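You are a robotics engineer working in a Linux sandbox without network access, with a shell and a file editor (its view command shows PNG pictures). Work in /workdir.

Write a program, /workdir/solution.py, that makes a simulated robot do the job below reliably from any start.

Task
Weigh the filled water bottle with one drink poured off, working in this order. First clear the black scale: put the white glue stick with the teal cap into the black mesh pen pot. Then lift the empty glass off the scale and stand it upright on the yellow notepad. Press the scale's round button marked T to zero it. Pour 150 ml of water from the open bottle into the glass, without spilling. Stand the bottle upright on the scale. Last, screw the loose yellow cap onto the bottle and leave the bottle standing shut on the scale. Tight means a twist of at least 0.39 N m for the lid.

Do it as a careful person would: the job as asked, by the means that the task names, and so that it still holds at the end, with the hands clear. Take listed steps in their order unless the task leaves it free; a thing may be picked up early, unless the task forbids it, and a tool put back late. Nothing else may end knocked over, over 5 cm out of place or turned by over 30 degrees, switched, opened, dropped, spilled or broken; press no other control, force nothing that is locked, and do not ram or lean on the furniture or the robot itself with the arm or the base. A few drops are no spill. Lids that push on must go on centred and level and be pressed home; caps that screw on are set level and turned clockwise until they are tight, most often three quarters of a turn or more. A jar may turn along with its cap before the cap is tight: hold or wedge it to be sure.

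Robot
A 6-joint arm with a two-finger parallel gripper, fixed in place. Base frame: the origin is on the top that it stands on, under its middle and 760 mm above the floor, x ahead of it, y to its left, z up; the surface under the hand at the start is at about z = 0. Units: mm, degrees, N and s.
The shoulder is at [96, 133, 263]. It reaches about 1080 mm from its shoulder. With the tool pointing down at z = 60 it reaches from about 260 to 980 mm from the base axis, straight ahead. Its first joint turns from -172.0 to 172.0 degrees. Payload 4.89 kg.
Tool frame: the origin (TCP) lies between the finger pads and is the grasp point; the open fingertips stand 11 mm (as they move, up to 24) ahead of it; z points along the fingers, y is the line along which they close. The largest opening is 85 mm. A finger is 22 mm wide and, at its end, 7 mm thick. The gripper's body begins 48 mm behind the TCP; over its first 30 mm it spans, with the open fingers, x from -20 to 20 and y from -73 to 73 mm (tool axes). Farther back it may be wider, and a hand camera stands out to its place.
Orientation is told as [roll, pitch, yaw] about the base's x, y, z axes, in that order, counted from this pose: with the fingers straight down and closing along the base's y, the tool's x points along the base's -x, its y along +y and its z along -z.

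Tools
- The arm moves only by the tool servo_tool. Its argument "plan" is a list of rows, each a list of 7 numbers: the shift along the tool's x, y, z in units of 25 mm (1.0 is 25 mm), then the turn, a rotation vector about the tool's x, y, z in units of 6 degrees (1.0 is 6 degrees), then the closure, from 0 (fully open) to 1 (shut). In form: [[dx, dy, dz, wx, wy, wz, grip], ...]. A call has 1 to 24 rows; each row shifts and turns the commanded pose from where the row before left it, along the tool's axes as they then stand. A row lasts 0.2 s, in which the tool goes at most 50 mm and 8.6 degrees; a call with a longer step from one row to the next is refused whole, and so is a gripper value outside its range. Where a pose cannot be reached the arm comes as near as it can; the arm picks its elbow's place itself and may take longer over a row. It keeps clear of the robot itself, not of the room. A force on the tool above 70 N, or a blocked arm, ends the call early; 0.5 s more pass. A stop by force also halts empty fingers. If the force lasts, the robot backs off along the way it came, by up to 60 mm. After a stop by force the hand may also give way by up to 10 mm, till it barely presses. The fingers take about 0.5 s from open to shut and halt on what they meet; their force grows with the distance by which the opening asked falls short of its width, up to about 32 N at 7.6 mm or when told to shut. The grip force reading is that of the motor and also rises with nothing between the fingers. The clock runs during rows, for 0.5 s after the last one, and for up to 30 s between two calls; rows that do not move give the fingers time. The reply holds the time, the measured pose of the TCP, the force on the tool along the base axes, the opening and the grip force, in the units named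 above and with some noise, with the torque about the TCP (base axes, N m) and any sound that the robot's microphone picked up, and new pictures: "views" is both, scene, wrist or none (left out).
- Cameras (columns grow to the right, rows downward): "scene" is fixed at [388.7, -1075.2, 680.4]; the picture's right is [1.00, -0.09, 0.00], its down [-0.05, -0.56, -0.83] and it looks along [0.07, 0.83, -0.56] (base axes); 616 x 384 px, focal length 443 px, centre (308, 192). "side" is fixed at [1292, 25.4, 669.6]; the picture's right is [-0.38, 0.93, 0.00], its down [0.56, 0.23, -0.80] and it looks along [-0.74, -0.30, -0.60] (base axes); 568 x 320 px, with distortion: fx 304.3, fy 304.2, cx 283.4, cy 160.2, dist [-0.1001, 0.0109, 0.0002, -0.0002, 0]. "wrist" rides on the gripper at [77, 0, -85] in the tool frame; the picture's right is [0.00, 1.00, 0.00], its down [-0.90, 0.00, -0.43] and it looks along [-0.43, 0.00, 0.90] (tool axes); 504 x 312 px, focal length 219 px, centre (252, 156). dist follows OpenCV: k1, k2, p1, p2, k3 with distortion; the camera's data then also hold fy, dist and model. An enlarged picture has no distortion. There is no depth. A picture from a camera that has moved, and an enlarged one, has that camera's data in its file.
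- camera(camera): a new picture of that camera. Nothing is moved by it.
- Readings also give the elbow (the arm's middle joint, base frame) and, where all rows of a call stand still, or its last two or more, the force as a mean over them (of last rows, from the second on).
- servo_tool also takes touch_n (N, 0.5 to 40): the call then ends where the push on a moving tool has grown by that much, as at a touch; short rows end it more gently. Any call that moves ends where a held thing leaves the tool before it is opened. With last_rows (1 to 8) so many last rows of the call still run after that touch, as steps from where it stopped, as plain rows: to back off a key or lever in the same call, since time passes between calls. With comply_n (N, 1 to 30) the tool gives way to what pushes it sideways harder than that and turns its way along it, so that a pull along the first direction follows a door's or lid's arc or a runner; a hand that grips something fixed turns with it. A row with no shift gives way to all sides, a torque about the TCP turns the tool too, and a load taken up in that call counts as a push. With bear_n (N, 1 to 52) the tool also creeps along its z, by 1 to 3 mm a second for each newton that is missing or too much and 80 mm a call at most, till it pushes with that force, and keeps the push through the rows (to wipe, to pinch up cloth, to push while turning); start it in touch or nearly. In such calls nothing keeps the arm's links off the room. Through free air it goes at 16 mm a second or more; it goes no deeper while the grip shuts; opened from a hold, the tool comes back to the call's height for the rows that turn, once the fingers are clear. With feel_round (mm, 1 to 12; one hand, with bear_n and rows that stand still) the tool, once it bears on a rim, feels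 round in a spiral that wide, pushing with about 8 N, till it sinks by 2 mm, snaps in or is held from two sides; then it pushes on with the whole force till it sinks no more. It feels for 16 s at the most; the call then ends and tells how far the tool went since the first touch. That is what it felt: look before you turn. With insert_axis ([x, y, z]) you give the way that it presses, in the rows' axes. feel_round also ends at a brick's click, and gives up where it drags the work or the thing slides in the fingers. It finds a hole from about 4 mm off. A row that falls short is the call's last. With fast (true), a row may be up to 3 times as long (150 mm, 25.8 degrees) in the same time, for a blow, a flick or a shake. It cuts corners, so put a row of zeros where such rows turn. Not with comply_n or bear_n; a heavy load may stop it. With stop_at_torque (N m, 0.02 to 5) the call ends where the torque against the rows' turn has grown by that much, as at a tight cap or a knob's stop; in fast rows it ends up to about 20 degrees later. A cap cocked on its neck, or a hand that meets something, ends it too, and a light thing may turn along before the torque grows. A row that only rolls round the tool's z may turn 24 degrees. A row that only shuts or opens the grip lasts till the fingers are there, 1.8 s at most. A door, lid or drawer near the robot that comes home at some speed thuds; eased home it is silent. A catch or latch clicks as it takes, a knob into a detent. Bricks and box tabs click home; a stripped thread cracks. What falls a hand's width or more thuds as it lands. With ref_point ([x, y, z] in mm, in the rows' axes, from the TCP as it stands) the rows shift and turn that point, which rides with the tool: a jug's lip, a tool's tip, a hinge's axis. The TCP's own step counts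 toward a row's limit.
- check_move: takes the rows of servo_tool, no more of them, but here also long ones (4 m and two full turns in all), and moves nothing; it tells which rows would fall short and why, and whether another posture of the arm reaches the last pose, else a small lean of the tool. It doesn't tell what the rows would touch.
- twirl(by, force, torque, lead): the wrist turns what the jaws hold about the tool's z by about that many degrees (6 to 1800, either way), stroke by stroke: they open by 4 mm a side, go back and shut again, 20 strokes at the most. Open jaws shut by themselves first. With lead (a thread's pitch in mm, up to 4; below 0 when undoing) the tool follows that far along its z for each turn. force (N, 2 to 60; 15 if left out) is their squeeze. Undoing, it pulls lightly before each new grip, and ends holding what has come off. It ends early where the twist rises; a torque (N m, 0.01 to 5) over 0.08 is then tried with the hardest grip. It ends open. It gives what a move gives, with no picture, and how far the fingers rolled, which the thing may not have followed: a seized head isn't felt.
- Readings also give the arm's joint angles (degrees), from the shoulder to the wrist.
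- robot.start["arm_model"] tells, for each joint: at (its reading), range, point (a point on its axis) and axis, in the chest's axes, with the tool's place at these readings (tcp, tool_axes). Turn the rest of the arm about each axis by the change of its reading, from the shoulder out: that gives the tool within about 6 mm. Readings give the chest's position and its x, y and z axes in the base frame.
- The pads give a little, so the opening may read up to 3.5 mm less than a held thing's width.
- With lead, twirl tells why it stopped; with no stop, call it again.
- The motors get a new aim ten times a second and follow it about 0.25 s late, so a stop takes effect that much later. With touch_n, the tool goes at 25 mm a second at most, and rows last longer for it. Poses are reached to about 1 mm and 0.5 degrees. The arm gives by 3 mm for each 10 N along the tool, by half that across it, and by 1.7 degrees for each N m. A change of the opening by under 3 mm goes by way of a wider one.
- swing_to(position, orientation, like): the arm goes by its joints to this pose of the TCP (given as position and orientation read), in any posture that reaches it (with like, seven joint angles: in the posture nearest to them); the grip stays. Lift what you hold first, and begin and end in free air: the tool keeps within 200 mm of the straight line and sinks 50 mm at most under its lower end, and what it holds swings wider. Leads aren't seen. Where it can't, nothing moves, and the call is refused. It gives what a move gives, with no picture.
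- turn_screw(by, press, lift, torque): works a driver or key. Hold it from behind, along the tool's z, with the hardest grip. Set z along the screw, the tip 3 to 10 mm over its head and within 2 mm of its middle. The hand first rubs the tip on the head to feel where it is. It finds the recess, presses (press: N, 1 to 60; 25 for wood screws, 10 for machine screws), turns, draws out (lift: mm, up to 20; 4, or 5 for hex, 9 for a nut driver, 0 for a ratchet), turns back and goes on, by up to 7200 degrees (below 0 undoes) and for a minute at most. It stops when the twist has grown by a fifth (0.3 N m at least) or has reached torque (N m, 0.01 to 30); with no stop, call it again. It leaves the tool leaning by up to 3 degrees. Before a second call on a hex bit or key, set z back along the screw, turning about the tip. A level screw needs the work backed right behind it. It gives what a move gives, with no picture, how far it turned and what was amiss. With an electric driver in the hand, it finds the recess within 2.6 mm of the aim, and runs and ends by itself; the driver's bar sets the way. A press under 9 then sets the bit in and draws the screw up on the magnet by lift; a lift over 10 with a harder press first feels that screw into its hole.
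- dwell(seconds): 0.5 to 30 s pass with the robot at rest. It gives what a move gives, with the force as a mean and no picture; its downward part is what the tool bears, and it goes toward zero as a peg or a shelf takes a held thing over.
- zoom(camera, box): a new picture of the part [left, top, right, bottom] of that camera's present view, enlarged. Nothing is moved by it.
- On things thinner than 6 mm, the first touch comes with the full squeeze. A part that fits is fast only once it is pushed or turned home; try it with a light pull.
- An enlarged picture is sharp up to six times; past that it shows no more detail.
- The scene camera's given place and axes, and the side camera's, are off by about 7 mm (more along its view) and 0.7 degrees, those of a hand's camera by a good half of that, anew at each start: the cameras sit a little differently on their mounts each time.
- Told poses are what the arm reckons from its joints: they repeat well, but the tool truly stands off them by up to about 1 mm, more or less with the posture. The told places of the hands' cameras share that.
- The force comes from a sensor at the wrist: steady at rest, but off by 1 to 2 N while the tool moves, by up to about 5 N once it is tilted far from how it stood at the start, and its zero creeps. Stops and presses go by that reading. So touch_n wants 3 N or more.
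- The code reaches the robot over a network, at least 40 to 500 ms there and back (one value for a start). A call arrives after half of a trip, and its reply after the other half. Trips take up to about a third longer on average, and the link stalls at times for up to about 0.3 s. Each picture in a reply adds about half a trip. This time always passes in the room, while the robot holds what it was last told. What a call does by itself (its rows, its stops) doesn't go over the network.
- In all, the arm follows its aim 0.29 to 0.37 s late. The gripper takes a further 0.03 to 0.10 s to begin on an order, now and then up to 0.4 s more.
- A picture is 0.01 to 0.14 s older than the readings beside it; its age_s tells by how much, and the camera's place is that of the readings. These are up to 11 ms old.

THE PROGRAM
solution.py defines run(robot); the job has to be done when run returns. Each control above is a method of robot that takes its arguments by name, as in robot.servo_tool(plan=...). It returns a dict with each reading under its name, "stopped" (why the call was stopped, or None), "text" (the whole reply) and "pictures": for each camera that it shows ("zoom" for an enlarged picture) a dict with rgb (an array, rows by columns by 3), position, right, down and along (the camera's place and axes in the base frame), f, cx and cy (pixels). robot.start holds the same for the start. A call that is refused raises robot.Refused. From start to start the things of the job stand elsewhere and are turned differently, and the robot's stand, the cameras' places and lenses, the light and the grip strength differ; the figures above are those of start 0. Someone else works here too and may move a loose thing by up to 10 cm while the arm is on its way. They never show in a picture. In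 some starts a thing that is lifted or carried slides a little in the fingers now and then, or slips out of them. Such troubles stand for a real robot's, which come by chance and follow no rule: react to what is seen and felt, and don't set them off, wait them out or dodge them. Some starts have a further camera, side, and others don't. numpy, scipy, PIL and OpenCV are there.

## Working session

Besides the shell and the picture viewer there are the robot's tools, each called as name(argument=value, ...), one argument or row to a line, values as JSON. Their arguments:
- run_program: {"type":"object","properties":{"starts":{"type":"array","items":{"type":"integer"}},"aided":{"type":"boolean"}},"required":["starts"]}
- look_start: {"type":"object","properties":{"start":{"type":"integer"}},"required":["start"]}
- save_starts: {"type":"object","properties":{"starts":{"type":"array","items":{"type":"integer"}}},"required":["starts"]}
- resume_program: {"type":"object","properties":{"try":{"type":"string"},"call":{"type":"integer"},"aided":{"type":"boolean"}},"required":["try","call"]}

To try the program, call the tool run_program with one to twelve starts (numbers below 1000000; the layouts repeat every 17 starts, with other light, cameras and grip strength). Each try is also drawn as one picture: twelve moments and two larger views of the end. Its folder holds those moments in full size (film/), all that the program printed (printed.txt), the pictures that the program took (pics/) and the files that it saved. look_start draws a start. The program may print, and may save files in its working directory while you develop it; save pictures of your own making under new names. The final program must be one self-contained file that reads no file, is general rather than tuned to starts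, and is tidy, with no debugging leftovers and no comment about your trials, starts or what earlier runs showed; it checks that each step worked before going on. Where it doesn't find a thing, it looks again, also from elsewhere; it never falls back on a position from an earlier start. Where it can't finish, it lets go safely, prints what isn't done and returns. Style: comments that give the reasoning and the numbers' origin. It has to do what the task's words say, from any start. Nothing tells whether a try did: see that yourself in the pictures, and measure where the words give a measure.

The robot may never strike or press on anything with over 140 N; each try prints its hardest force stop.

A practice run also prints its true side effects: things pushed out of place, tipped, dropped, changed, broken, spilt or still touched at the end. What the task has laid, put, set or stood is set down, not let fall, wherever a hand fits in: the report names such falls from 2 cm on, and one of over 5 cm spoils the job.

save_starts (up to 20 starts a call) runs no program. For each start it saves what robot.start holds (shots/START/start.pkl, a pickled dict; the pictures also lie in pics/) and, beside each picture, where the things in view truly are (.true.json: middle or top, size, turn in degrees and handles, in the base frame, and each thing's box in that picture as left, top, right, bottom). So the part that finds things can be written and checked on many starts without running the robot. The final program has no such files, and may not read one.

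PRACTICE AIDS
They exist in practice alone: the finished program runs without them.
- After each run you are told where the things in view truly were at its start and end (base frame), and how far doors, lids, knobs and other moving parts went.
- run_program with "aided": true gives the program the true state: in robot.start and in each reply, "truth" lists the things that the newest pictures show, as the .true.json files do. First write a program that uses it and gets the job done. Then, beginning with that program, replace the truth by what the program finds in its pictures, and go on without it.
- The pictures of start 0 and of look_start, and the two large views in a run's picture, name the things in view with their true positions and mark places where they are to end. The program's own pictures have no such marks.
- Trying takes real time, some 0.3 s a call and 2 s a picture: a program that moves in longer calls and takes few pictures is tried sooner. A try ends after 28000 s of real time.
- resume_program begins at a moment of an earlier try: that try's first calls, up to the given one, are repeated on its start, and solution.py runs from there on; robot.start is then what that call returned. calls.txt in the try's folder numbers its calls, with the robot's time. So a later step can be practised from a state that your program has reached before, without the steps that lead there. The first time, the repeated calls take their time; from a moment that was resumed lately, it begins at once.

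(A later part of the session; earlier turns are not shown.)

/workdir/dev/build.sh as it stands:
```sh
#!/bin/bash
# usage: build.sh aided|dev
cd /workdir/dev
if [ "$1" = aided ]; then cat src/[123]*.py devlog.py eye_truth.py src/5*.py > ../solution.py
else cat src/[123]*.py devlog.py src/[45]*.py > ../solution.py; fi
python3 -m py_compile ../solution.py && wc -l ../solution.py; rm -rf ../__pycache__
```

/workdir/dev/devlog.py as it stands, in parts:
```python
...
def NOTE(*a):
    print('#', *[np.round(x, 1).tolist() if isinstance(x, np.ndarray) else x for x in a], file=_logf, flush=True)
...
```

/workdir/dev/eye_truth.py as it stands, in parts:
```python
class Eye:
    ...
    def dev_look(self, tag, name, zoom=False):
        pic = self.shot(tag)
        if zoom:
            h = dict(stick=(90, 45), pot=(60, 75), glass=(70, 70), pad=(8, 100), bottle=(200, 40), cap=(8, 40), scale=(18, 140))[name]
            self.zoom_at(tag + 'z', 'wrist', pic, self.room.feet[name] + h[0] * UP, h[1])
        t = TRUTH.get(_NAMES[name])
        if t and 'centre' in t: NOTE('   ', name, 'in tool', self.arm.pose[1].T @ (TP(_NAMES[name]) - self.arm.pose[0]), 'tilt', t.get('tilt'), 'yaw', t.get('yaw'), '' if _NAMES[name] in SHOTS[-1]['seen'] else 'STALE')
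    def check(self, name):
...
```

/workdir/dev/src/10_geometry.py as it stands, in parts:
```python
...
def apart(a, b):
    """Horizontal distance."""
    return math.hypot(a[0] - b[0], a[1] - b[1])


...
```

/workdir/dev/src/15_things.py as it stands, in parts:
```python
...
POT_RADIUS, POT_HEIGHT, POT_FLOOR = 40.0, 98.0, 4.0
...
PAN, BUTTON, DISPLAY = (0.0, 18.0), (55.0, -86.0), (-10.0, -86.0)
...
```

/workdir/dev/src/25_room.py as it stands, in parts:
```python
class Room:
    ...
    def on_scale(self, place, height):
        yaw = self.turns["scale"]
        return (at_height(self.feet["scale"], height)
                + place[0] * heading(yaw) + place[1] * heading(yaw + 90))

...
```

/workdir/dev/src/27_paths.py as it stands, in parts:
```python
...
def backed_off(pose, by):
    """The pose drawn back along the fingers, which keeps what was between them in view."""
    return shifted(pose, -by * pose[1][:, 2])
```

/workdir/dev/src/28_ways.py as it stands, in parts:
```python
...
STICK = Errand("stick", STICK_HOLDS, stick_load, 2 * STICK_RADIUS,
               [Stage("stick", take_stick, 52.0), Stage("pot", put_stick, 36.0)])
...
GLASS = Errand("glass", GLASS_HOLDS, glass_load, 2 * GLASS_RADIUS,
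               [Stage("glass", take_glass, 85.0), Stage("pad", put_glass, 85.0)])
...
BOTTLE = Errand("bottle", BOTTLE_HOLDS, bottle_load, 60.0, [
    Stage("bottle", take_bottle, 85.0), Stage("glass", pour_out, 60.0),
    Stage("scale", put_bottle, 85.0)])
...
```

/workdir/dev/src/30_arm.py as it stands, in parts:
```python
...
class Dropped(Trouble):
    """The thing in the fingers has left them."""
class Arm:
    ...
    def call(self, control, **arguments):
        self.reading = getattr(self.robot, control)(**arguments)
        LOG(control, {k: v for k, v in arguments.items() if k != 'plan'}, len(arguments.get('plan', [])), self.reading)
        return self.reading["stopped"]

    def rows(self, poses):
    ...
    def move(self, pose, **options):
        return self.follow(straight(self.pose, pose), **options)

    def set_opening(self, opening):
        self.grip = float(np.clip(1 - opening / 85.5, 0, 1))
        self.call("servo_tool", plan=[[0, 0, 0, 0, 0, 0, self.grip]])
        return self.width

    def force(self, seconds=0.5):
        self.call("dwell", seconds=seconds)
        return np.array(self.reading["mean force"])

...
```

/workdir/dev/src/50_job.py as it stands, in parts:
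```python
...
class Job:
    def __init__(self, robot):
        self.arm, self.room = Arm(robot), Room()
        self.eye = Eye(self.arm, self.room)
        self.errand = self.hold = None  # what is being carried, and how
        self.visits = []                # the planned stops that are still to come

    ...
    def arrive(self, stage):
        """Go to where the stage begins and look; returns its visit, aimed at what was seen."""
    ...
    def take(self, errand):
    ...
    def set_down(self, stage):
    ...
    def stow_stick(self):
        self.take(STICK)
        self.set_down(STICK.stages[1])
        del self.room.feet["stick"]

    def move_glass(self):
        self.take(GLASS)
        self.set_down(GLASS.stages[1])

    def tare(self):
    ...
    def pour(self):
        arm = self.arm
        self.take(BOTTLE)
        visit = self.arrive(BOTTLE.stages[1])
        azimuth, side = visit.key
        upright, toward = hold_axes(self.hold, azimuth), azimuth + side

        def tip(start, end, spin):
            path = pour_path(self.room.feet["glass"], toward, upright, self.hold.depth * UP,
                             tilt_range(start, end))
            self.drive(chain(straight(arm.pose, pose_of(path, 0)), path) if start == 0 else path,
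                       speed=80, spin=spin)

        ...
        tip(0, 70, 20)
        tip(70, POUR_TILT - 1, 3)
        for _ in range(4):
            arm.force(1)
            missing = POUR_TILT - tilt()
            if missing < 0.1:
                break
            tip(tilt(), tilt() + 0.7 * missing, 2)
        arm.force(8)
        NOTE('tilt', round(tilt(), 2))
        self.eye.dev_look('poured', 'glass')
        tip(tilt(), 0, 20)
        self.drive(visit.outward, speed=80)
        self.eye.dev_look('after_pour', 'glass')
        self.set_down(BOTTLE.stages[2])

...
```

```bash
cd /workdir; tail -n +68 runs/012_start0/log.txt | grep -v picture | cut -c1-210; echo; tail -n +100 runs/012_start1/log.txt | grep -v picture | cut -c1-190
```

```text
52 37.3 sv  1 p 499.8,-246.9,420.4 o 0.2,0.4,-90 F -0.01,-0.11,0.01 M 0.01,0.02,-0.02 w 52.1 0.0
# route 35.0 top 420
53 40.7 sv  13 p 589.4,-262,193.9 o -0.3,-14.7,-40 F 0.7,-0.9,0.6 M 0.13,0.12,0 w 52.1 0.1
#     stick in tool [9.1, 1.1, 128.8] tilt 0 yaw 17.0 
56 42.7 sv  6 p 598.6,-269.4,150.9 o 0,-15.1,-40.1 F 0.7,-1,0.5 M 0.15,0.13,0.01 w 52.1 0.1
#     stick in tool [10.2, 0.2, 84.2] tilt 0 yaw 17.0 
58 45.7 sv touch_n=5 11 p 606.2,-275.3,116 o 0,-15.1,-39.6 F 0.4,-0.9,0.4 M 0.14,0.08,0.01 w 52.1 0.1
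59 47.3 sv  1 p 606.2,-275.3,116.1 o 0,-15.1,-39.6 F 0.47,-0.87,0.71 M 0.14,0.14,0.01 w 24.9 30.7
#     stick in tool [10.4, -0.2, 48.0] tilt 0 yaw 17.0 
61 49.5 sv  7 p 605.7,-275.3,151.4 o 0,-15.1,-40.1 F 0.3,-1.1,-0.2 M 0.17,0.07,0.01 w 24.9 31.3
#   moved glue stick [608.0, -277.0, 67.0] -> [608.0, -277.0, 102.0] tilt 0 yaw 16.0
62 50.5 dw   p 605.7,-275.2,151.1 o 0,-15.1,-40.1 F 0.41,-1.21,-0.32 M 0.18,0.08,0 w 24.9 31.2
#     stick in tool [10.2, 0.1, 49.1] tilt 0 yaw 16.0 
# route 33.0 top 260
64 54.9 sv  18 p 886.9,-415.2,234.6 o 0,-15.2,-40.1 F 0.7,-1.1,0.2 M 0.18,0.13,0.01 w 24.9 31.6
#   moved glue stick [608.0, -277.0, 101.0] -> [889.0, -417.0, 185.0] tilt 0 yaw 16.0
#     pot in tool [12.4, 0.5, 189.0] tilt 0 yaw -174.0 
67 58.8 sv  12 p 913.5,-437,131.9 o 0,-14.9,-40.1 F 0.5,-0.7,0.7 M 0.12,0.1,-0.01 w 0.0 25.0 | stopped in row 12: the held thing left the tool; the commanded pose is now the measured one
#   moved glue stick [889.0, -416.0, 184.0] -> [916.0, -439.0, 53.0] tilt 0 yaw 13.0
68 62.3 dw   p 913.5,-437,131.9 o 0,-14.9,-40.1 F 0.39,-0.63,0.56 M 0.14,0.08,0 w 0.0 25.0
# END {'stick': ([916.0, -439.0, 53.0], 13.0, 0), 'pot': ([916.0, -439.0, 49.0], -174.0, 0), 'glass': ([679.0, -415.0, 64.0], -112.0, 0), 'pad': ([880.0, -228.0, 4.0], 179.0, 0), 'bottle': ([192.0, -394.0, 107.

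#   moved glue stick [949.0, -427.0, 83.0] -> [950.0, -427.0, 60.0] tilt 0 yaw 142.0
72 85.7 sv touch_n=3.5 13 p 943.3,-423.8,100.8 o 0,-30,-29.9 F 0.6,-0.9,1.3 M 0.11,0.08,0.03 w 24.8 31.2 | stopped in row 10: the force on the tool changed by as much as was asked; the comma
#   moved glue stick [950.0, -427.0, 60.0] -> [948.0, -426.0, 53.0] tilt 0 yaw 142.0
# touch -0.2
73 86.9 dw   p 943.4,-423.8,100.8 o 0,-30,-29.9 F 0.69,-0.98,1.07 M 0.13,0.08,0.03 w 24.8 31.9
#     pot in tool [20.3, 0.0, 48.1] tilt 0 yaw 53.0 
75 88.5 sv  1 p 943.6,-424.2,100.7 o 0,-29.9,-29.9 F 0.71,-0.97,0.51 M 0.11,0.12,0 w 35.6 0.0
76 91.2 sv  9 p 944.2,-423.9,171.2 o 0,-30,-29.9 F 0.4,-1.1,0.1 M 0.17,0.08,0.04 w 35.6 0.1
#     stick in tool [55.3, 0.1, 104.5] tilt 0 yaw 143.0 
#     stick in tool [55.3, 0.1, 104.5] tilt 0 yaw 143.0 
# STEP move_glass
# plan glass 31.8 (15, False, False, 14.0, 2.5) [-40, 10]
80 93.9 sv  1 p 944,-423.9,171 o 0.3,-30.1,-30.1 F 0.64,-0.81,0.17 M 0.12,0.1,0 w 85.2 0.0
# route 35.0 top 315
81 98.2 sv  17 p 596.9,-314.7,177.5 o -0.1,-15.2,-40.2 F 0.7,-0.8,0.5 M 0.11,0.13,0.01 w 85.2 0.0
#     glass in tool [9.0, -0.3, 115.2] tilt 0 yaw -73.0 
84 100.9 sv  6 p 605.3,-323.3,130.1 o 0,-14.9,-39.9 F 0.8,-1,0.6 M 0.15,0.14,0.03 w 85.2 0.1
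#     glass in tool [7.8, 0.6, 66.3] tilt 0 yaw -73.0 
86 104.3 sv touch_n=5 11 p 613.5,-328.3,96.3 o 0,-14.9,-39.9 F 0.6,-1,0.7 M 0.14,0.11,0.02 w 85.2 0.0
87 106.3 sv  1 p 613.5,-328.3,96.6 o 0.1,-14.9,-39.9 F 0.68,-0.81,0.73 M 0.13,0.07,0.02 w 78.8 31.5
#     glass in tool [8.2, 0.5, 31.6] tilt 0 yaw -73.0 
89 108.9 sv  7 p 612.5,-329.3,125.1 o 0.1,-14.9,-39.9 F 0.8,-1.1,-2.6 M 0.16,0.12,-0.01 w 78.8 31.9
#   moved tumbler [614.0, -328.0, 64.0] -> [613.0, -329.0, 92.0] tilt 0 yaw -73.0
90 110.1 dw   p 612.6,-329.3,125.3 o 0.1,-14.9,-39.9 F 0.66,-0.95,-2.74 M 0.14,0.11,0 w 78.8 31.5
#     glass in tool [8.2, 0.4, 31.2] tilt 0 yaw -73.0 
# route 35.0 top 161
92 114.2 sv  14 p 849.6,-140.4,160 o 0,-15.2,10 F 0.2,-1.2,-2.4 M 0.16,0.06,0.03 w 78.8 32.0
#   moved tumbler [613.0, -329.0, 93.0] -> [850.0, -140.0, 127.0] tilt 0 yaw -23.0
#     pad in tool [15.9, 0.9, 157.3] tilt 0 yaw 3.0 
95 117.1 sv  7 p 875.1,-135.4,116.2 o -0.1,-14.7,10 F 0.4,-0.8,-2.5 M 0.12,0.07,0.03 w 78.8 31.7
#   moved tumbler [850.0, -140.0, 128.0] -> [875.0, -135.0, 84.0] tilt 0 yaw -23.0
#     pad in tool [28.5, 0.6, 108.5] tilt 0 yaw 3.0 
97 120.1 sv touch_n=3.5 9 p 874.9,-134.6,94 o 0,-15.2,9.9 F 0,-1,-2.3 M 0.14,0.03,0.04 w 78.8 31.8
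#   moved tumbler [875.0, -135.0, 84.0] -> [875.0, -134.0, 62.0] tilt 0 yaw -23.0
98 122.8 sv touch_n=3.5 14 p 874.4,-134.7,86.6 o 0.1,-15.2,9.9 F 0.3,-1,-1.6 M 0.18,0.03,0.04 w 78.8 31.7 | stopped in row 10: the force on the tool changed by as much as was asked; the comm
#   moved tumbler [875.0, -134.0, 62.0] -> [875.0, -134.0, 54.0] tilt 0 yaw -23.0
# touch 0.6
99 124.0 dw   p 874.5,-134.7,86.7 o 0,-15.2,9.9 F 0.25,-0.83,-2.26 M 0.12,0.07,0.03 w 78.8 31.7
#     pad in tool [21.3, -0.4, 79.9] tilt 0 yaw 3.0 
101 125.8 sv  1 p 874.7,-134.7,86.8 o -0.1,-14.7,10 F 0.36,-0.75,-0.51 M 0.13,0.08,0.03 w 85.2 0.1
102 128.9 sv  11 p 853.4,-138.7,167.7 o 0,-15.2,9.9 F 0.5,-0.6,0 M 0.1,0.1,0 w 85.2 0.0
#     glass in tool [8.7, -0.1, 115.5] tilt 0 yaw -23.0 
#     glass in tool [8.7, -0.1, 115.5] tilt 0 yaw -23.0 
# STEP tare
# plan scale 34.9 (0, False, False, 0, 0) [-40]
106 131.4 sv  1 p 853.5,-138.7,167.6 o 0,-15.2,9.9 F 0.54,-0.56,-0.09 M 0.1,0.06,-0.01 w 0.0 26.0
# route 35.0 top 168
107 134.6 sv  11 p 704.5,-451.2,134.9 o 0,0.1,-40.1 F 0.3,-0.1,0.5 M 0.02,0.05,0.01 w 0.0 24.9
#     scale in tool [97.0, 30.8, 126.1] tilt 0 yaw 0.0 
110 137.5 sv  7 p 705.6,-451.2,59.8 o 0,0.1,-40.1 F 0.1,-0.4,0.3 M 0.04,0.01,0.02 w 0.0 25.1
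111 139.4 sv touch_n=5 5 p 705.1,-451.5,52 o -0.2,-0.3,-39.8 F 0.3,-0.6,0.3 M 0.08,0.05,0.01 w 0.0 25.7
112 142.6 sv touch_n=5 11 p 704.8,-451.1,42.6 o 0.1,0.2,-39.8 F 0.3,-1,2.4 M 0.11,0.06,0.03 w 0.0 22.0 | heard: click stopped in row 11: the force on the tool changed by as much as was asked
# touch -1.8
113 145.3 sv  9 p 704.4,-451.1,133.5 o 0.1,-0.1,-40.2 F 0.4,-0.8,-0.3 M 0.1,0.05,-0.01 w 0.0 25.8
#     scale in tool [97.3, 30.4, 124.4] tilt 0 yaw 0.0 
# STEP pour
# plan bottle 33.8 (70, True, True, 110.0, 0) [-80, (-10, 90), -40]
115 147.4 sv  1 p 704.5,-451.1,133.5 o 0.1,-0.1,-40.2 F 0.37,-1.04,-0.08 M 0.13,0.02,-0.01 w 84.4 0.0
# route 35.0 top 562
116 152.9 sv  23 p 486.5,-32.8,560.2 o -115.2,85,119.8 F -3.7,0.4,-0.3 M 0.06,0.06,-0.52 w 84.4 0.0
117 154.9 swing_to   p 589.5,-209.6,544 o -67.1,84.9,118.1 F -1.7,-0.1,0.2 M 0.01,0.11,-0.09 w 84.4 0.1
# route 35.0 top 544
118 158.8 sv  15 p 298.4,-347.8,262.3 o 0.6,70.2,100.5 F 0.4,-0.4,-0.6 M -0.06,0,-0.03 w 84.4 0.1
#     bottle in tool [-119.1, -2.4, 127.6] tilt 0 yaw 149.0 
121 162.8 sv  12 p 308.9,-397.2,121.9 o 0.4,70.2,100.2 F 0.1,0.5,-0.3 M -0.09,0,0 w 84.4 0.0
#     bottle in tool [-4.1, -0.1, 32.6] tilt 0 yaw 149.0 
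123 165.9 sv touch_n=5 10 p 314.4,-424.9,103 o -0.8,69.6,99.1 F 0.1,0.3,-0.1 M -0.05,0.02,0.01 w 84.4 0.1
124 168.1 sv  1 p 314.1,-424.7,103.8 o -0.6,69.7,99.5 F -0.5,1.8,3.33 M 0.02,0.05,0 w 59.2 32.0
#     bottle in tool [3.8, -0.5, 1.2] tilt 0 yaw 149.0 
126 170.9 sv  8 p 314,-426.6,147.1 o 0.3,70.2,100.4 F 0.1,0,-4.8 M -0.1,-0.01,0 w 59.2 32.1
#   moved water bottle [315.0, -427.0, 107.0] -> [314.0, -428.0, 150.0] tilt 0 yaw 149.0
127 172.2 dw   p 314,-426.6,147.1 o 0.3,70.2,100.4 F 0.22,0.05,-4.71 M -0.07,0,-0.01 w 59.2 31.7
#     bottle in tool [3.2, 0.3, 0.3] tilt 0 yaw 149.0 
# route 35.0 top 149
129 177.8 sv  22 p 800,-219.1,149 o -0.4,70.2,169.5 F -1.1,-0.8,-3.7 M 0.08,0.07,0.1 w 59.2 32.2
#   moved water bottle [314.0, -428.0, 150.0] -> [802.0, -219.0, 152.0] tilt 0 yaw -141.0
#     glass in tool [-69.6, -95.7, 87.8] tilt 0 yaw -23.0 
132 182.0 sv  14 p 857.2,-238.4,151.1 o 56.1,56.4,-138.6 F -0.5,-0.4,-3.7 M 0.12,0.1,0.05 w 59.2 31.7
#   moved water bottle [802.0, -219.0, 152.0] -> [859.0, -237.0, 154.0] tilt 28 yaw -145.0
133 185.7 sv  14 p 853.8,-253.4,110.5 o 83,18.7,-121.2 F -0.8,0.1,-3.4 M 0.16,0.12,0.01 w 59.6 31.8
#   moved water bottle [859.0, -237.0, 154.0] -> [856.0, -251.0, 112.0] tilt 70 yaw -169.0
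134 189.6 sv  15 p 854.1,-255.4,115.7 o 85.5,12,-120.6 F -1,-0.3,-3.6 M 0.15,0.1,0.07 w 59.2 32.1
#   moved water bottle [856.0, -251.0, 112.0] -> [857.0, -253.0, 116.0] tilt 77 yaw -176.0
135 193.5 sv  15 p 853.3,-255.6,125 o 88,5.5,-120.2 F -1.4,0.2,-4.1 M 0.04,-0.03,0.04 w 59.2 31.5
#   moved water bottle [857.0, -253.0, 116.0] -> [856.0, -253.0, 125.0] tilt 84 yaw 176.0
136 195.2 dw   p 853.3,-255.6,125 o 88,5.5,-120.2 F -1.03,0.05,-3.62 M 0.06,0.01,0.02 w 59.2 31.5
137 197.3 sv  6 p 854.7,-256.4,125.9 o 88.3,4.7,-120.1 F -0.9,-0.3,-3.3 M 0.06,0.03,0.07 w 59.2 31.8
138 199.0 dw   p 854.7,-256.4,125.9 o 88.3,4.7,-120.1 F -0.88,-0.23,-3.25 M 0.07,0.03,0.07 w 59.2 31.8
139 200.7 sv  4 p 853.2,-255.7,126.5 o 88.6,4.5,-120.1 F -0.8,-0.2,-2.7 M 0.08,0.06,0.04 w 59.2 31.7
140 202.4 dw   p 853.2,-255.7,126.5 o 88.6,4.5,-120.1 F -1.02,0.05,-2.79 M 0.07,0.05,0.03 w 59.2 31.4
141 211.1 dw   p 853.2,-255.7,126.6 o 88.6,4.5,-120.1 F -1,0.32,-2.61 M 0.09,0.05,-0.01 w 59.2 31.3
# tilt 85.29
#     glass in tool [109.3, -82.4, -39.7] tilt 0 yaw -23.0 
143 215.1 sv  14 p 855.5,-243.2,141.7 o 69.8,43.4,-127.9 F -0.3,-0.1,-2.6 M 0.11,0.02,-0.02 w 59.2 31.5
#   moved water bottle [856.0, -253.0, 127.0] -> [858.0, -242.0, 144.0] tilt 43 yaw -150.0
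144 218.8 sv  14 p 858.6,-228.6,148.2 o -0.3,69.7,169.6 F -0.7,-0.5,-1.9 M 0.07,0.11,0.04 w 59.2 31.7
#   moved water bottle [858.0, -242.0, 144.0] -> [861.0, -229.0, 151.0] tilt 0 yaw -142.0
145 221.1 sv  7 p 799.8,-218.7,148.4 o -0.3,69.7,169.6 F 0,-0.6,-1.9 M 0.08,0.15,0.04 w 59.2 31.4
#   moved water bottle [861.0, -229.0, 151.0] -> [802.0, -219.0, 151.0] tilt 0 yaw -142.0
#     glass in tool [-68.1, -95.4, 88.5] tilt 0 yaw -23.0 
# route 35.0 top 166
147 224.3 sv  10 p 650.5,-346.9,164.7 o -1.2,70.3,139.3 F 0.7,-0.4,-2.4 M 0.04,0.1,-0.04 w 59.2 31.1
#   moved water bottle [802.0, -219.0, 151.0] -> [652.0, -348.0, 168.0] tilt 0 yaw -171.0
#     scale in tool [-142.7, 15.4, 62.9] tilt 0 yaw 0.0 
150 226.8 sv  5 p 650.4,-347.3,151 o 0.1,70.1,140 F 0.3,-0.1,-2.5 M 0.02,0.05,-0.02 w 59.2 31.8
#   moved water bottle [652.0, -348.0, 167.0] -> [652.0, -348.0, 154.0] tilt 0 yaw -171.0
#     scale in tool [-129.8, 13.7, 58.8] tilt 0 yaw 0.0 
152 229.8 sv touch_n=3.5 9 p 650,-347.8,129 o 0.1,70,140 F -0.2,-0.2,-2.4 M 0.04,0.05,0.04 w 59.2 31.3
#   moved water bottle [652.0, -348.0, 154.0] -> [652.0, -349.0, 132.0] tilt 0 yaw -171.0
153 232.4 sv touch_n=3.5 14 p 650,-347.3,121.6 o -0.1,70.1,139.9 F -0.3,-0.8,-0.1 M 0.05,0.01,0.06 w 59.2 31.8 | stopped in row 9: the force on the tool changed by as much as was asked; the 
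#   moved water bottle [652.0, -349.0, 132.0] -> [652.0, -349.0, 125.0] tilt 0 yaw -171.0
# touch 0.6
154 233.6 dw   p 650,-347.3,121.6 o -0.1,70.1,139.9 F -0.21,-0.77,0.08 M 0.04,0.02,0.05 w 59.2 31.1
#     scale in tool [-102.0, 13.6, 49.0] tilt 0 yaw 0.0 
156 235.2 sv  1 p 650,-347.3,121.5 o -0.1,70.1,139.9 F -0.1,-0.58,0 M 0.03,0.03,0.05 w 84.8 0.2
157 240.0 sv  20 p 589.2,-295.3,280.5 o -0.1,70.1,139.9 F 0.4,0,-0.2 M 0,0.04,-0.05 w 84.8 0.0
#     bottle in tool [-118.4, 1.5, 129.9] tilt 0 yaw -172.0 
#     bottle in tool [-118.4, 1.5, 129.9] tilt 0 yaw -172.0 
# STEP screw_cap
# plan cap 32.8 (0, False, False, 0, 0) [-80, 110]
161 242.7 sv  1 p 589.1,-295.2,280.4 o 0.7,69.9,140.6 F 0.14,0.12,-0.51 M -0.05,0.01,-0.07 w 52.0 0.1
# route 35.0 top 544
162 245.6 sv  10 p 589.3,-210.3,543.6 o -62.4,85,122.6 F -2.1,-0.2,-0.4 M 0.02,0.01,-0.06 w 51.6 0.2
163 247.6 swing_to   p 487.7,-33.4,561.6 o -113.3,84.9,121.4 F -4.1,0.6,-0.4 M 0.06,0.05,-0.57 w 51.6 0.0
# route 35.0 top 562
164 252.7 sv  21 p 282.6,-341.1,134.7 o 0.1,0.1,-79.6 F 0.2,-1.3,0.2 M 0.18,0.04,0.01 w 51.6 0.0
#     cap in tool [1.3, -2.6, 127.7] tilt 0 yaw 0.0 
167 255.7 sv  7 p 279.8,-341.1,61.1 o 0.2,0.1,-80.1 F 0.3,-0.7,0.3 M 0.09,0.05,0.01 w 51.6 0.1
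#     cap in tool [1.0, 0.2, 54.1] tilt 0 yaw 0.0 
169 259.1 sv touch_n=5 11 p 279.5,-340.1,25.1 o -0.1,-0.2,-80.1 F -0.2,-0.7,0.4 M 0.09,-0.02,0.02 w 51.6 0.1
170 260.3 sv  1 p 279.5,-340.1,25 o -0.1,-0.2,-80.1 F 0.01,-0.52,0.49 M 0.08,0.01,0.02 w 31.2 32.1
#     cap in tool [0.1, 0.5, 18.0] tilt 0 yaw 0.0 
172 263.2 sv  8 p 280.1,-339.6,65.2 o -0.1,-0.2,-80.1 F 0.5,-0.6,-0.4 M 0.08,0.06,0 w 31.2 31.8
#   moved lid [280.0, -340.0, 7.0] -> [280.0, -340.0, 47.0] tilt 0 yaw 0.0
173 264.4 dw   p 280.1,-339.6,65.1 o -0.1,-0.2,-80.1 F 0.46,-0.73,-0.39 M 0.11,0.08,-0.01 w 31.2 31.8
#     cap in tool [0.7, 0.0, 18.1] tilt 0 yaw 0.0 
# route 32.6 top 310
175 269.2 sv  18 p 365.6,-367.3,228.3 o 0.1,-0.1,-31.6 F 0.3,-0.3,-0.3 M 0.03,0.06,0 w 31.2 31.7
#   moved lid [280.0, -339.0, 47.0] -> [366.0, -367.0, 210.0] tilt 0 yaw 49.0
176 273.7 sv  18 p 503.9,-375.7,269.4 o 0,-0.2,39.4 F -0.1,-0.8,0 M 0.09,0,0 w 31.2 31.9
#   moved lid [366.0, -367.0, 210.0] -> [504.0, -376.0, 251.0] tilt 0 yaw 120.0
177 278.2 sv  18 p 651.2,-348.9,310.3 o -0.1,-0.1,110 F -0.1,-0.6,0.2 M 0.07,-0.01,0 w 31.2 31.5
#   moved lid [504.0, -376.0, 251.0] -> [651.0, -349.0, 292.0] tilt 0 yaw -170.0
#     bottle in tool [0.3, 0.5, 185.3] tilt 0 yaw -172.0 
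180 281.1 sv  7 p 650.5,-349.3,270.5 o -0.1,0.4,109.9 F 0.3,-0.7,0.5 M 0.08,0.04,0.03 w 31.2 32.7
#   moved lid [651.0, -349.0, 292.0] -> [651.0, -349.0, 252.0] tilt 1 yaw -170.0
#     bottle in tool [-1.1, -0.3, 145.5] tilt 0 yaw -172.0 
182 283.7 sv touch_n=3.5 7 p 650.5,-349.3,258.1 o -0.1,-0.2,109.9 F 0.5,-0.5,0.4 M 0.06,0.09,0.01 w 31.2 31.7
#   moved lid [651.0, -349.0, 252.0] -> [651.0, -349.0, 240.0] tilt 0 yaw -170.0
183 286.3 sv touch_n=3.5 13 p 651.2,-349.3,249.6 o 0.3,-0.2,110.3 F 0,-0.8,0.7 M 0.06,0.15,0.01 w 31.2 31.8 | stopped in row 10: the force on the tool changed by as much as was asked; the co
#   moved lid [651.0, -349.0, 240.0] -> [651.0, -349.0, 231.0] tilt 1 yaw -170.0
# touch -0.6
184 290.4 sv bear_n=10 stop_at_torque=0.3 16 p 651.5,-349.2,248.7 o -0.2,0.3,14.2 F -1,-0.5,10.6 M 0.17,0.14,0.05 w 31.2 31.3
185 294.5 sv bear_n=10 stop_at_torque=0.3 16 p 651.1,-349.2,247.5 o -0.5,-0.1,-81.5 F -1.7,-0.3,8.7 M 0.08,0.3,0.04 w 31.2 31.7
186 298.6 sv bear_n=10 stop_at_torque=0.3 16 p 652,-348.8,246.6 o -0.2,-0.2,-177.5 F -0.3,0,8.5 M 0.13,0.14,0.08 w 31.2 32.2
187 300.3 sv  1 p 652,-348.7,246.6 o -0.2,-0.2,-177.6 F 0.16,-0.46,0.17 M 0.06,0.02,0 w 52.4 0.0
188 302.4 sv  6 p 651,-348.8,264.4 o -0.2,-0.2,-177.6 F 0.5,-0.5,-0.3 M 0.06,0.09,-0.03 w 52.4 0.0
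189 304.1 sv  1 p 651,-348.8,264.4 o -0.2,-0.2,-177.6 F 0.33,-0.51,-0.23 M 0.09,0.07,-0.02 w 21.2 0.0
190 306.6 sv  8 p 651,-348.8,264.1 o -0.1,0.3,-33.8 F 0.7,-0.5,-0.2 M 0.06,0.12,0.01 w 21.2 0.1
191 308.3 sv touch_n=3.5 4 p 652.3,-348.5,266.4 o -0.1,0.2,-33.9 F 0.4,-0.3,0.1 M 0.02,0.07,0 w 21.2 0.0
192 310.9 sv touch_n=3.5 13 p 652.4,-348.3,258.8 o -0.1,0.2,-33.9 F 0.5,-0.8,0.6 M 0.13,0.09,0 w 21.2 0.0 | stopped in row 9: the force on the tool changed by as much as was asked; the comma
# touch 0.3
#     cap in tool [0.4, 0.1, 30.8] tilt 0 yaw -97.0 
194 315.6 sv bear_n=52 14 p 654.4,-349.7,258.2 o -0.1,-0.5,-33.8 F -2.62,2.76,43.95 M 0.28,0.41,-0.01 w 18.4 5.3
195 317.2 sv  4 p 654.5,-350.1,258.1 o 0,-0.5,-33.8 F -4,3.1,59.1 M 0.48,0.47,-0.01 w 19.2 6.1
196 318.4 dw   p 654.5,-350.1,258 o -0.1,-0.5,-33.8 F -4.28,3.47,59.18 M 0.39,0.42,0 w 19.2 6.7
197 322.5 sv stop_at_torque=0.46 16 p 656.3,-350.5,258.6 o 0.7,-0.6,-58.8 F 0.2,-0.2,5.6 M 0.16,0.08,-0.04 w 17.2 1.2 | stopped in row 12: the torque grew by the amount asked; the commanded 
#   moved water bottle [653.0, -350.0, 125.0] -> [657.0, -350.0, 125.0] tilt 0 yaw 131.0
198 325.8 sv  12 p 656.4,-349.9,336.5 o 0.6,-0.7,-58.9 F 0.3,-0.5,-0.3 M 0.07,0.07,0 w 20.8 0.1
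#     cap in tool [1.8, -0.2, 108.5] tilt 0 yaw -123.0 
200 329.8 dw   p 656.4,-350,336.8 o 0.6,-0.7,-58.9 F 0.16,-0.34,-0.17 M 0.01,0.06,0 w 20.8 0.0
# END {'stick': ([948.0, -426.0, 53.0], 143.0, 0), 'pot': ([949.0, -427.0, 49.0], 53.0, 0), 'glass': ([875.0, -135.0, 54.0], -23.0, 0), 'pad': ([875.0, -135.0, 4.0], 3.0, 0), 'bottle': ([657
```

View /workdir/runs/012_start1/film.png

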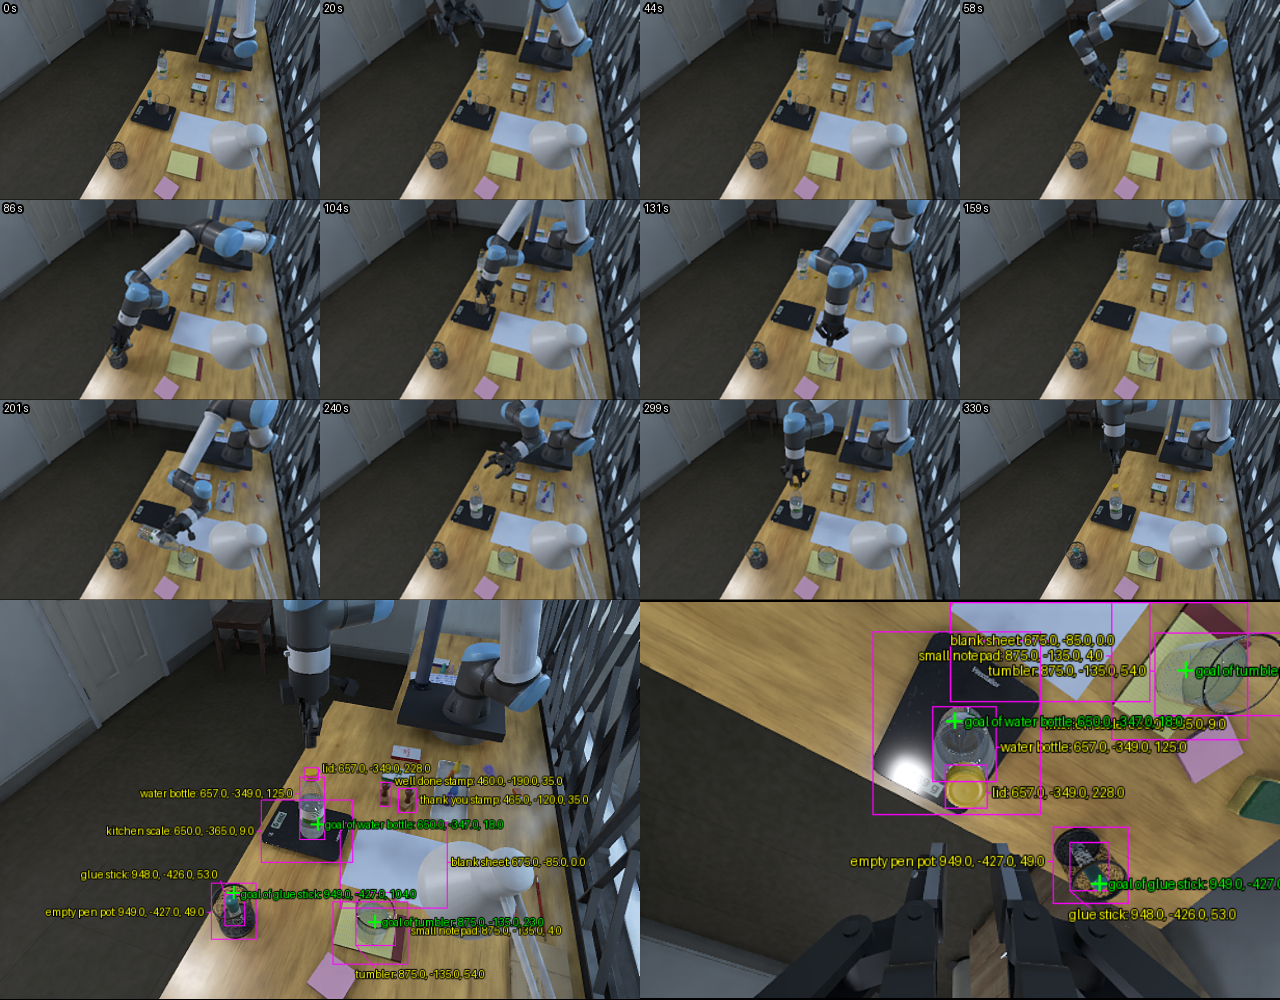

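```bash
cd /workdir/dev; python3 - <<'EOF'
s=open('src/50_job.py').read()
s=s.replace('''        self.take(STICK)
        self.set_down(STICK.stages[1])
        del self''','''        if apart(self.room.feet["stick"], self.room.feet["pot"]) > POT_RADIUS:
            self.take(STICK)
            self.set_down(STICK.stages[1])
        del self''')
s=s.replace('''        self.take(GLASS)
        self.set_down(GLASS.stages[1])
''','''        if apart(self.room.feet["glass"], self.room.feet["pad"]) > 15:
            self.take(GLASS)
            self.set_down(GLASS.stages[1])
''')
s=s.replace('''        self.take(BOTTLE)
        visit = self.arrive(BOTTLE.stages[1])
''','''        if self.poured and apart(self.room.feet["bottle"], self.room.on_scale(PAN, 0)) < 30:
            return
        self.take(BOTTLE)
        if self.poured:
            self.visits = []
            return self.set_down(BOTTLE.stages[2])
        visit = self.arrive(BOTTLE.stages[1])
''')
s=s.replace("        arm.force(8)\n","        arm.force(8)\n        self.poured = True\n")
s=s.replace("        self.visits = []                #","        self.poured = False\n        self.visits = []                #")
s=s.replace('''            step()
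        job''','''            for attempt in range(4):
                try:
                    step()
                    break
                except Trouble as trouble:
                    NOTE('TROUBLE', trouble)
                    print('trouble in', step.__name__, str(trouble)[:70])
                    if attempt == 3 or (job.arm.holding and not isinstance(trouble, Dropped)): raise
                    job.arm.holding = False
                    job.arm.force(1)
                    job.eye.dev_look('dropped_' + job.errand.name, job.errand.name, True)
                    job.arm.set_opening(job.errand.stages[0].opening)
                    job.arm.move(backed_off(job.arm.pose, 90), speed=60)
                    job.eye.check(job.errand.name)
        job''')
open('src/50_job.py','w').write(s)
s=open('src/30_arm.py').read()
s=s.replace('''        return self.reading["stopped"]
''','''        stopped = self.reading["stopped"]
        if self.holding and (self.width < 8 or "held thing left" in (stopped or "")):
            self.holding = False
            raise Dropped("what was held has left the fingers")
        return stopped
''')
open('src/30_arm.py','w').write(s)
EOF
./build.sh aided
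cat > /workdir/dev/summ.py <<'EOF'
import sys,re,glob
for d in sys.argv[1:]:
    L=open(d+'/log.txt').read().split('\n'); print('==',d)
    held=False; last=None
    for i,l in enumerate(L):
        m=re.match(r'(\d+) [\d.]+ \w+.* w ([\d.]+) ([\d.]+)',l)
        if m: last=l; held=float(m[3])>28 and float(m[2])>10
        if l.startswith('#   moved') and not held: print('   ',l[4:120],'| after',last and last[:60])
        if 'TROUBLE' in l or 'leant' in l or 'blocked' in l or 'thud' in l or 'crack' in l or 'held thing' in l: print('  ',l[:200])
    print('   touches',[l.split()[-1] for l in L if l.startswith('# touch')],'tilt',[l.split()[-1] for l in L if l.startswith('# tilt')], 'torque' if any('torque grew' in l for l in L) else 'NO TORQUE')
EOF
```

```text
992 ../solution.py
```

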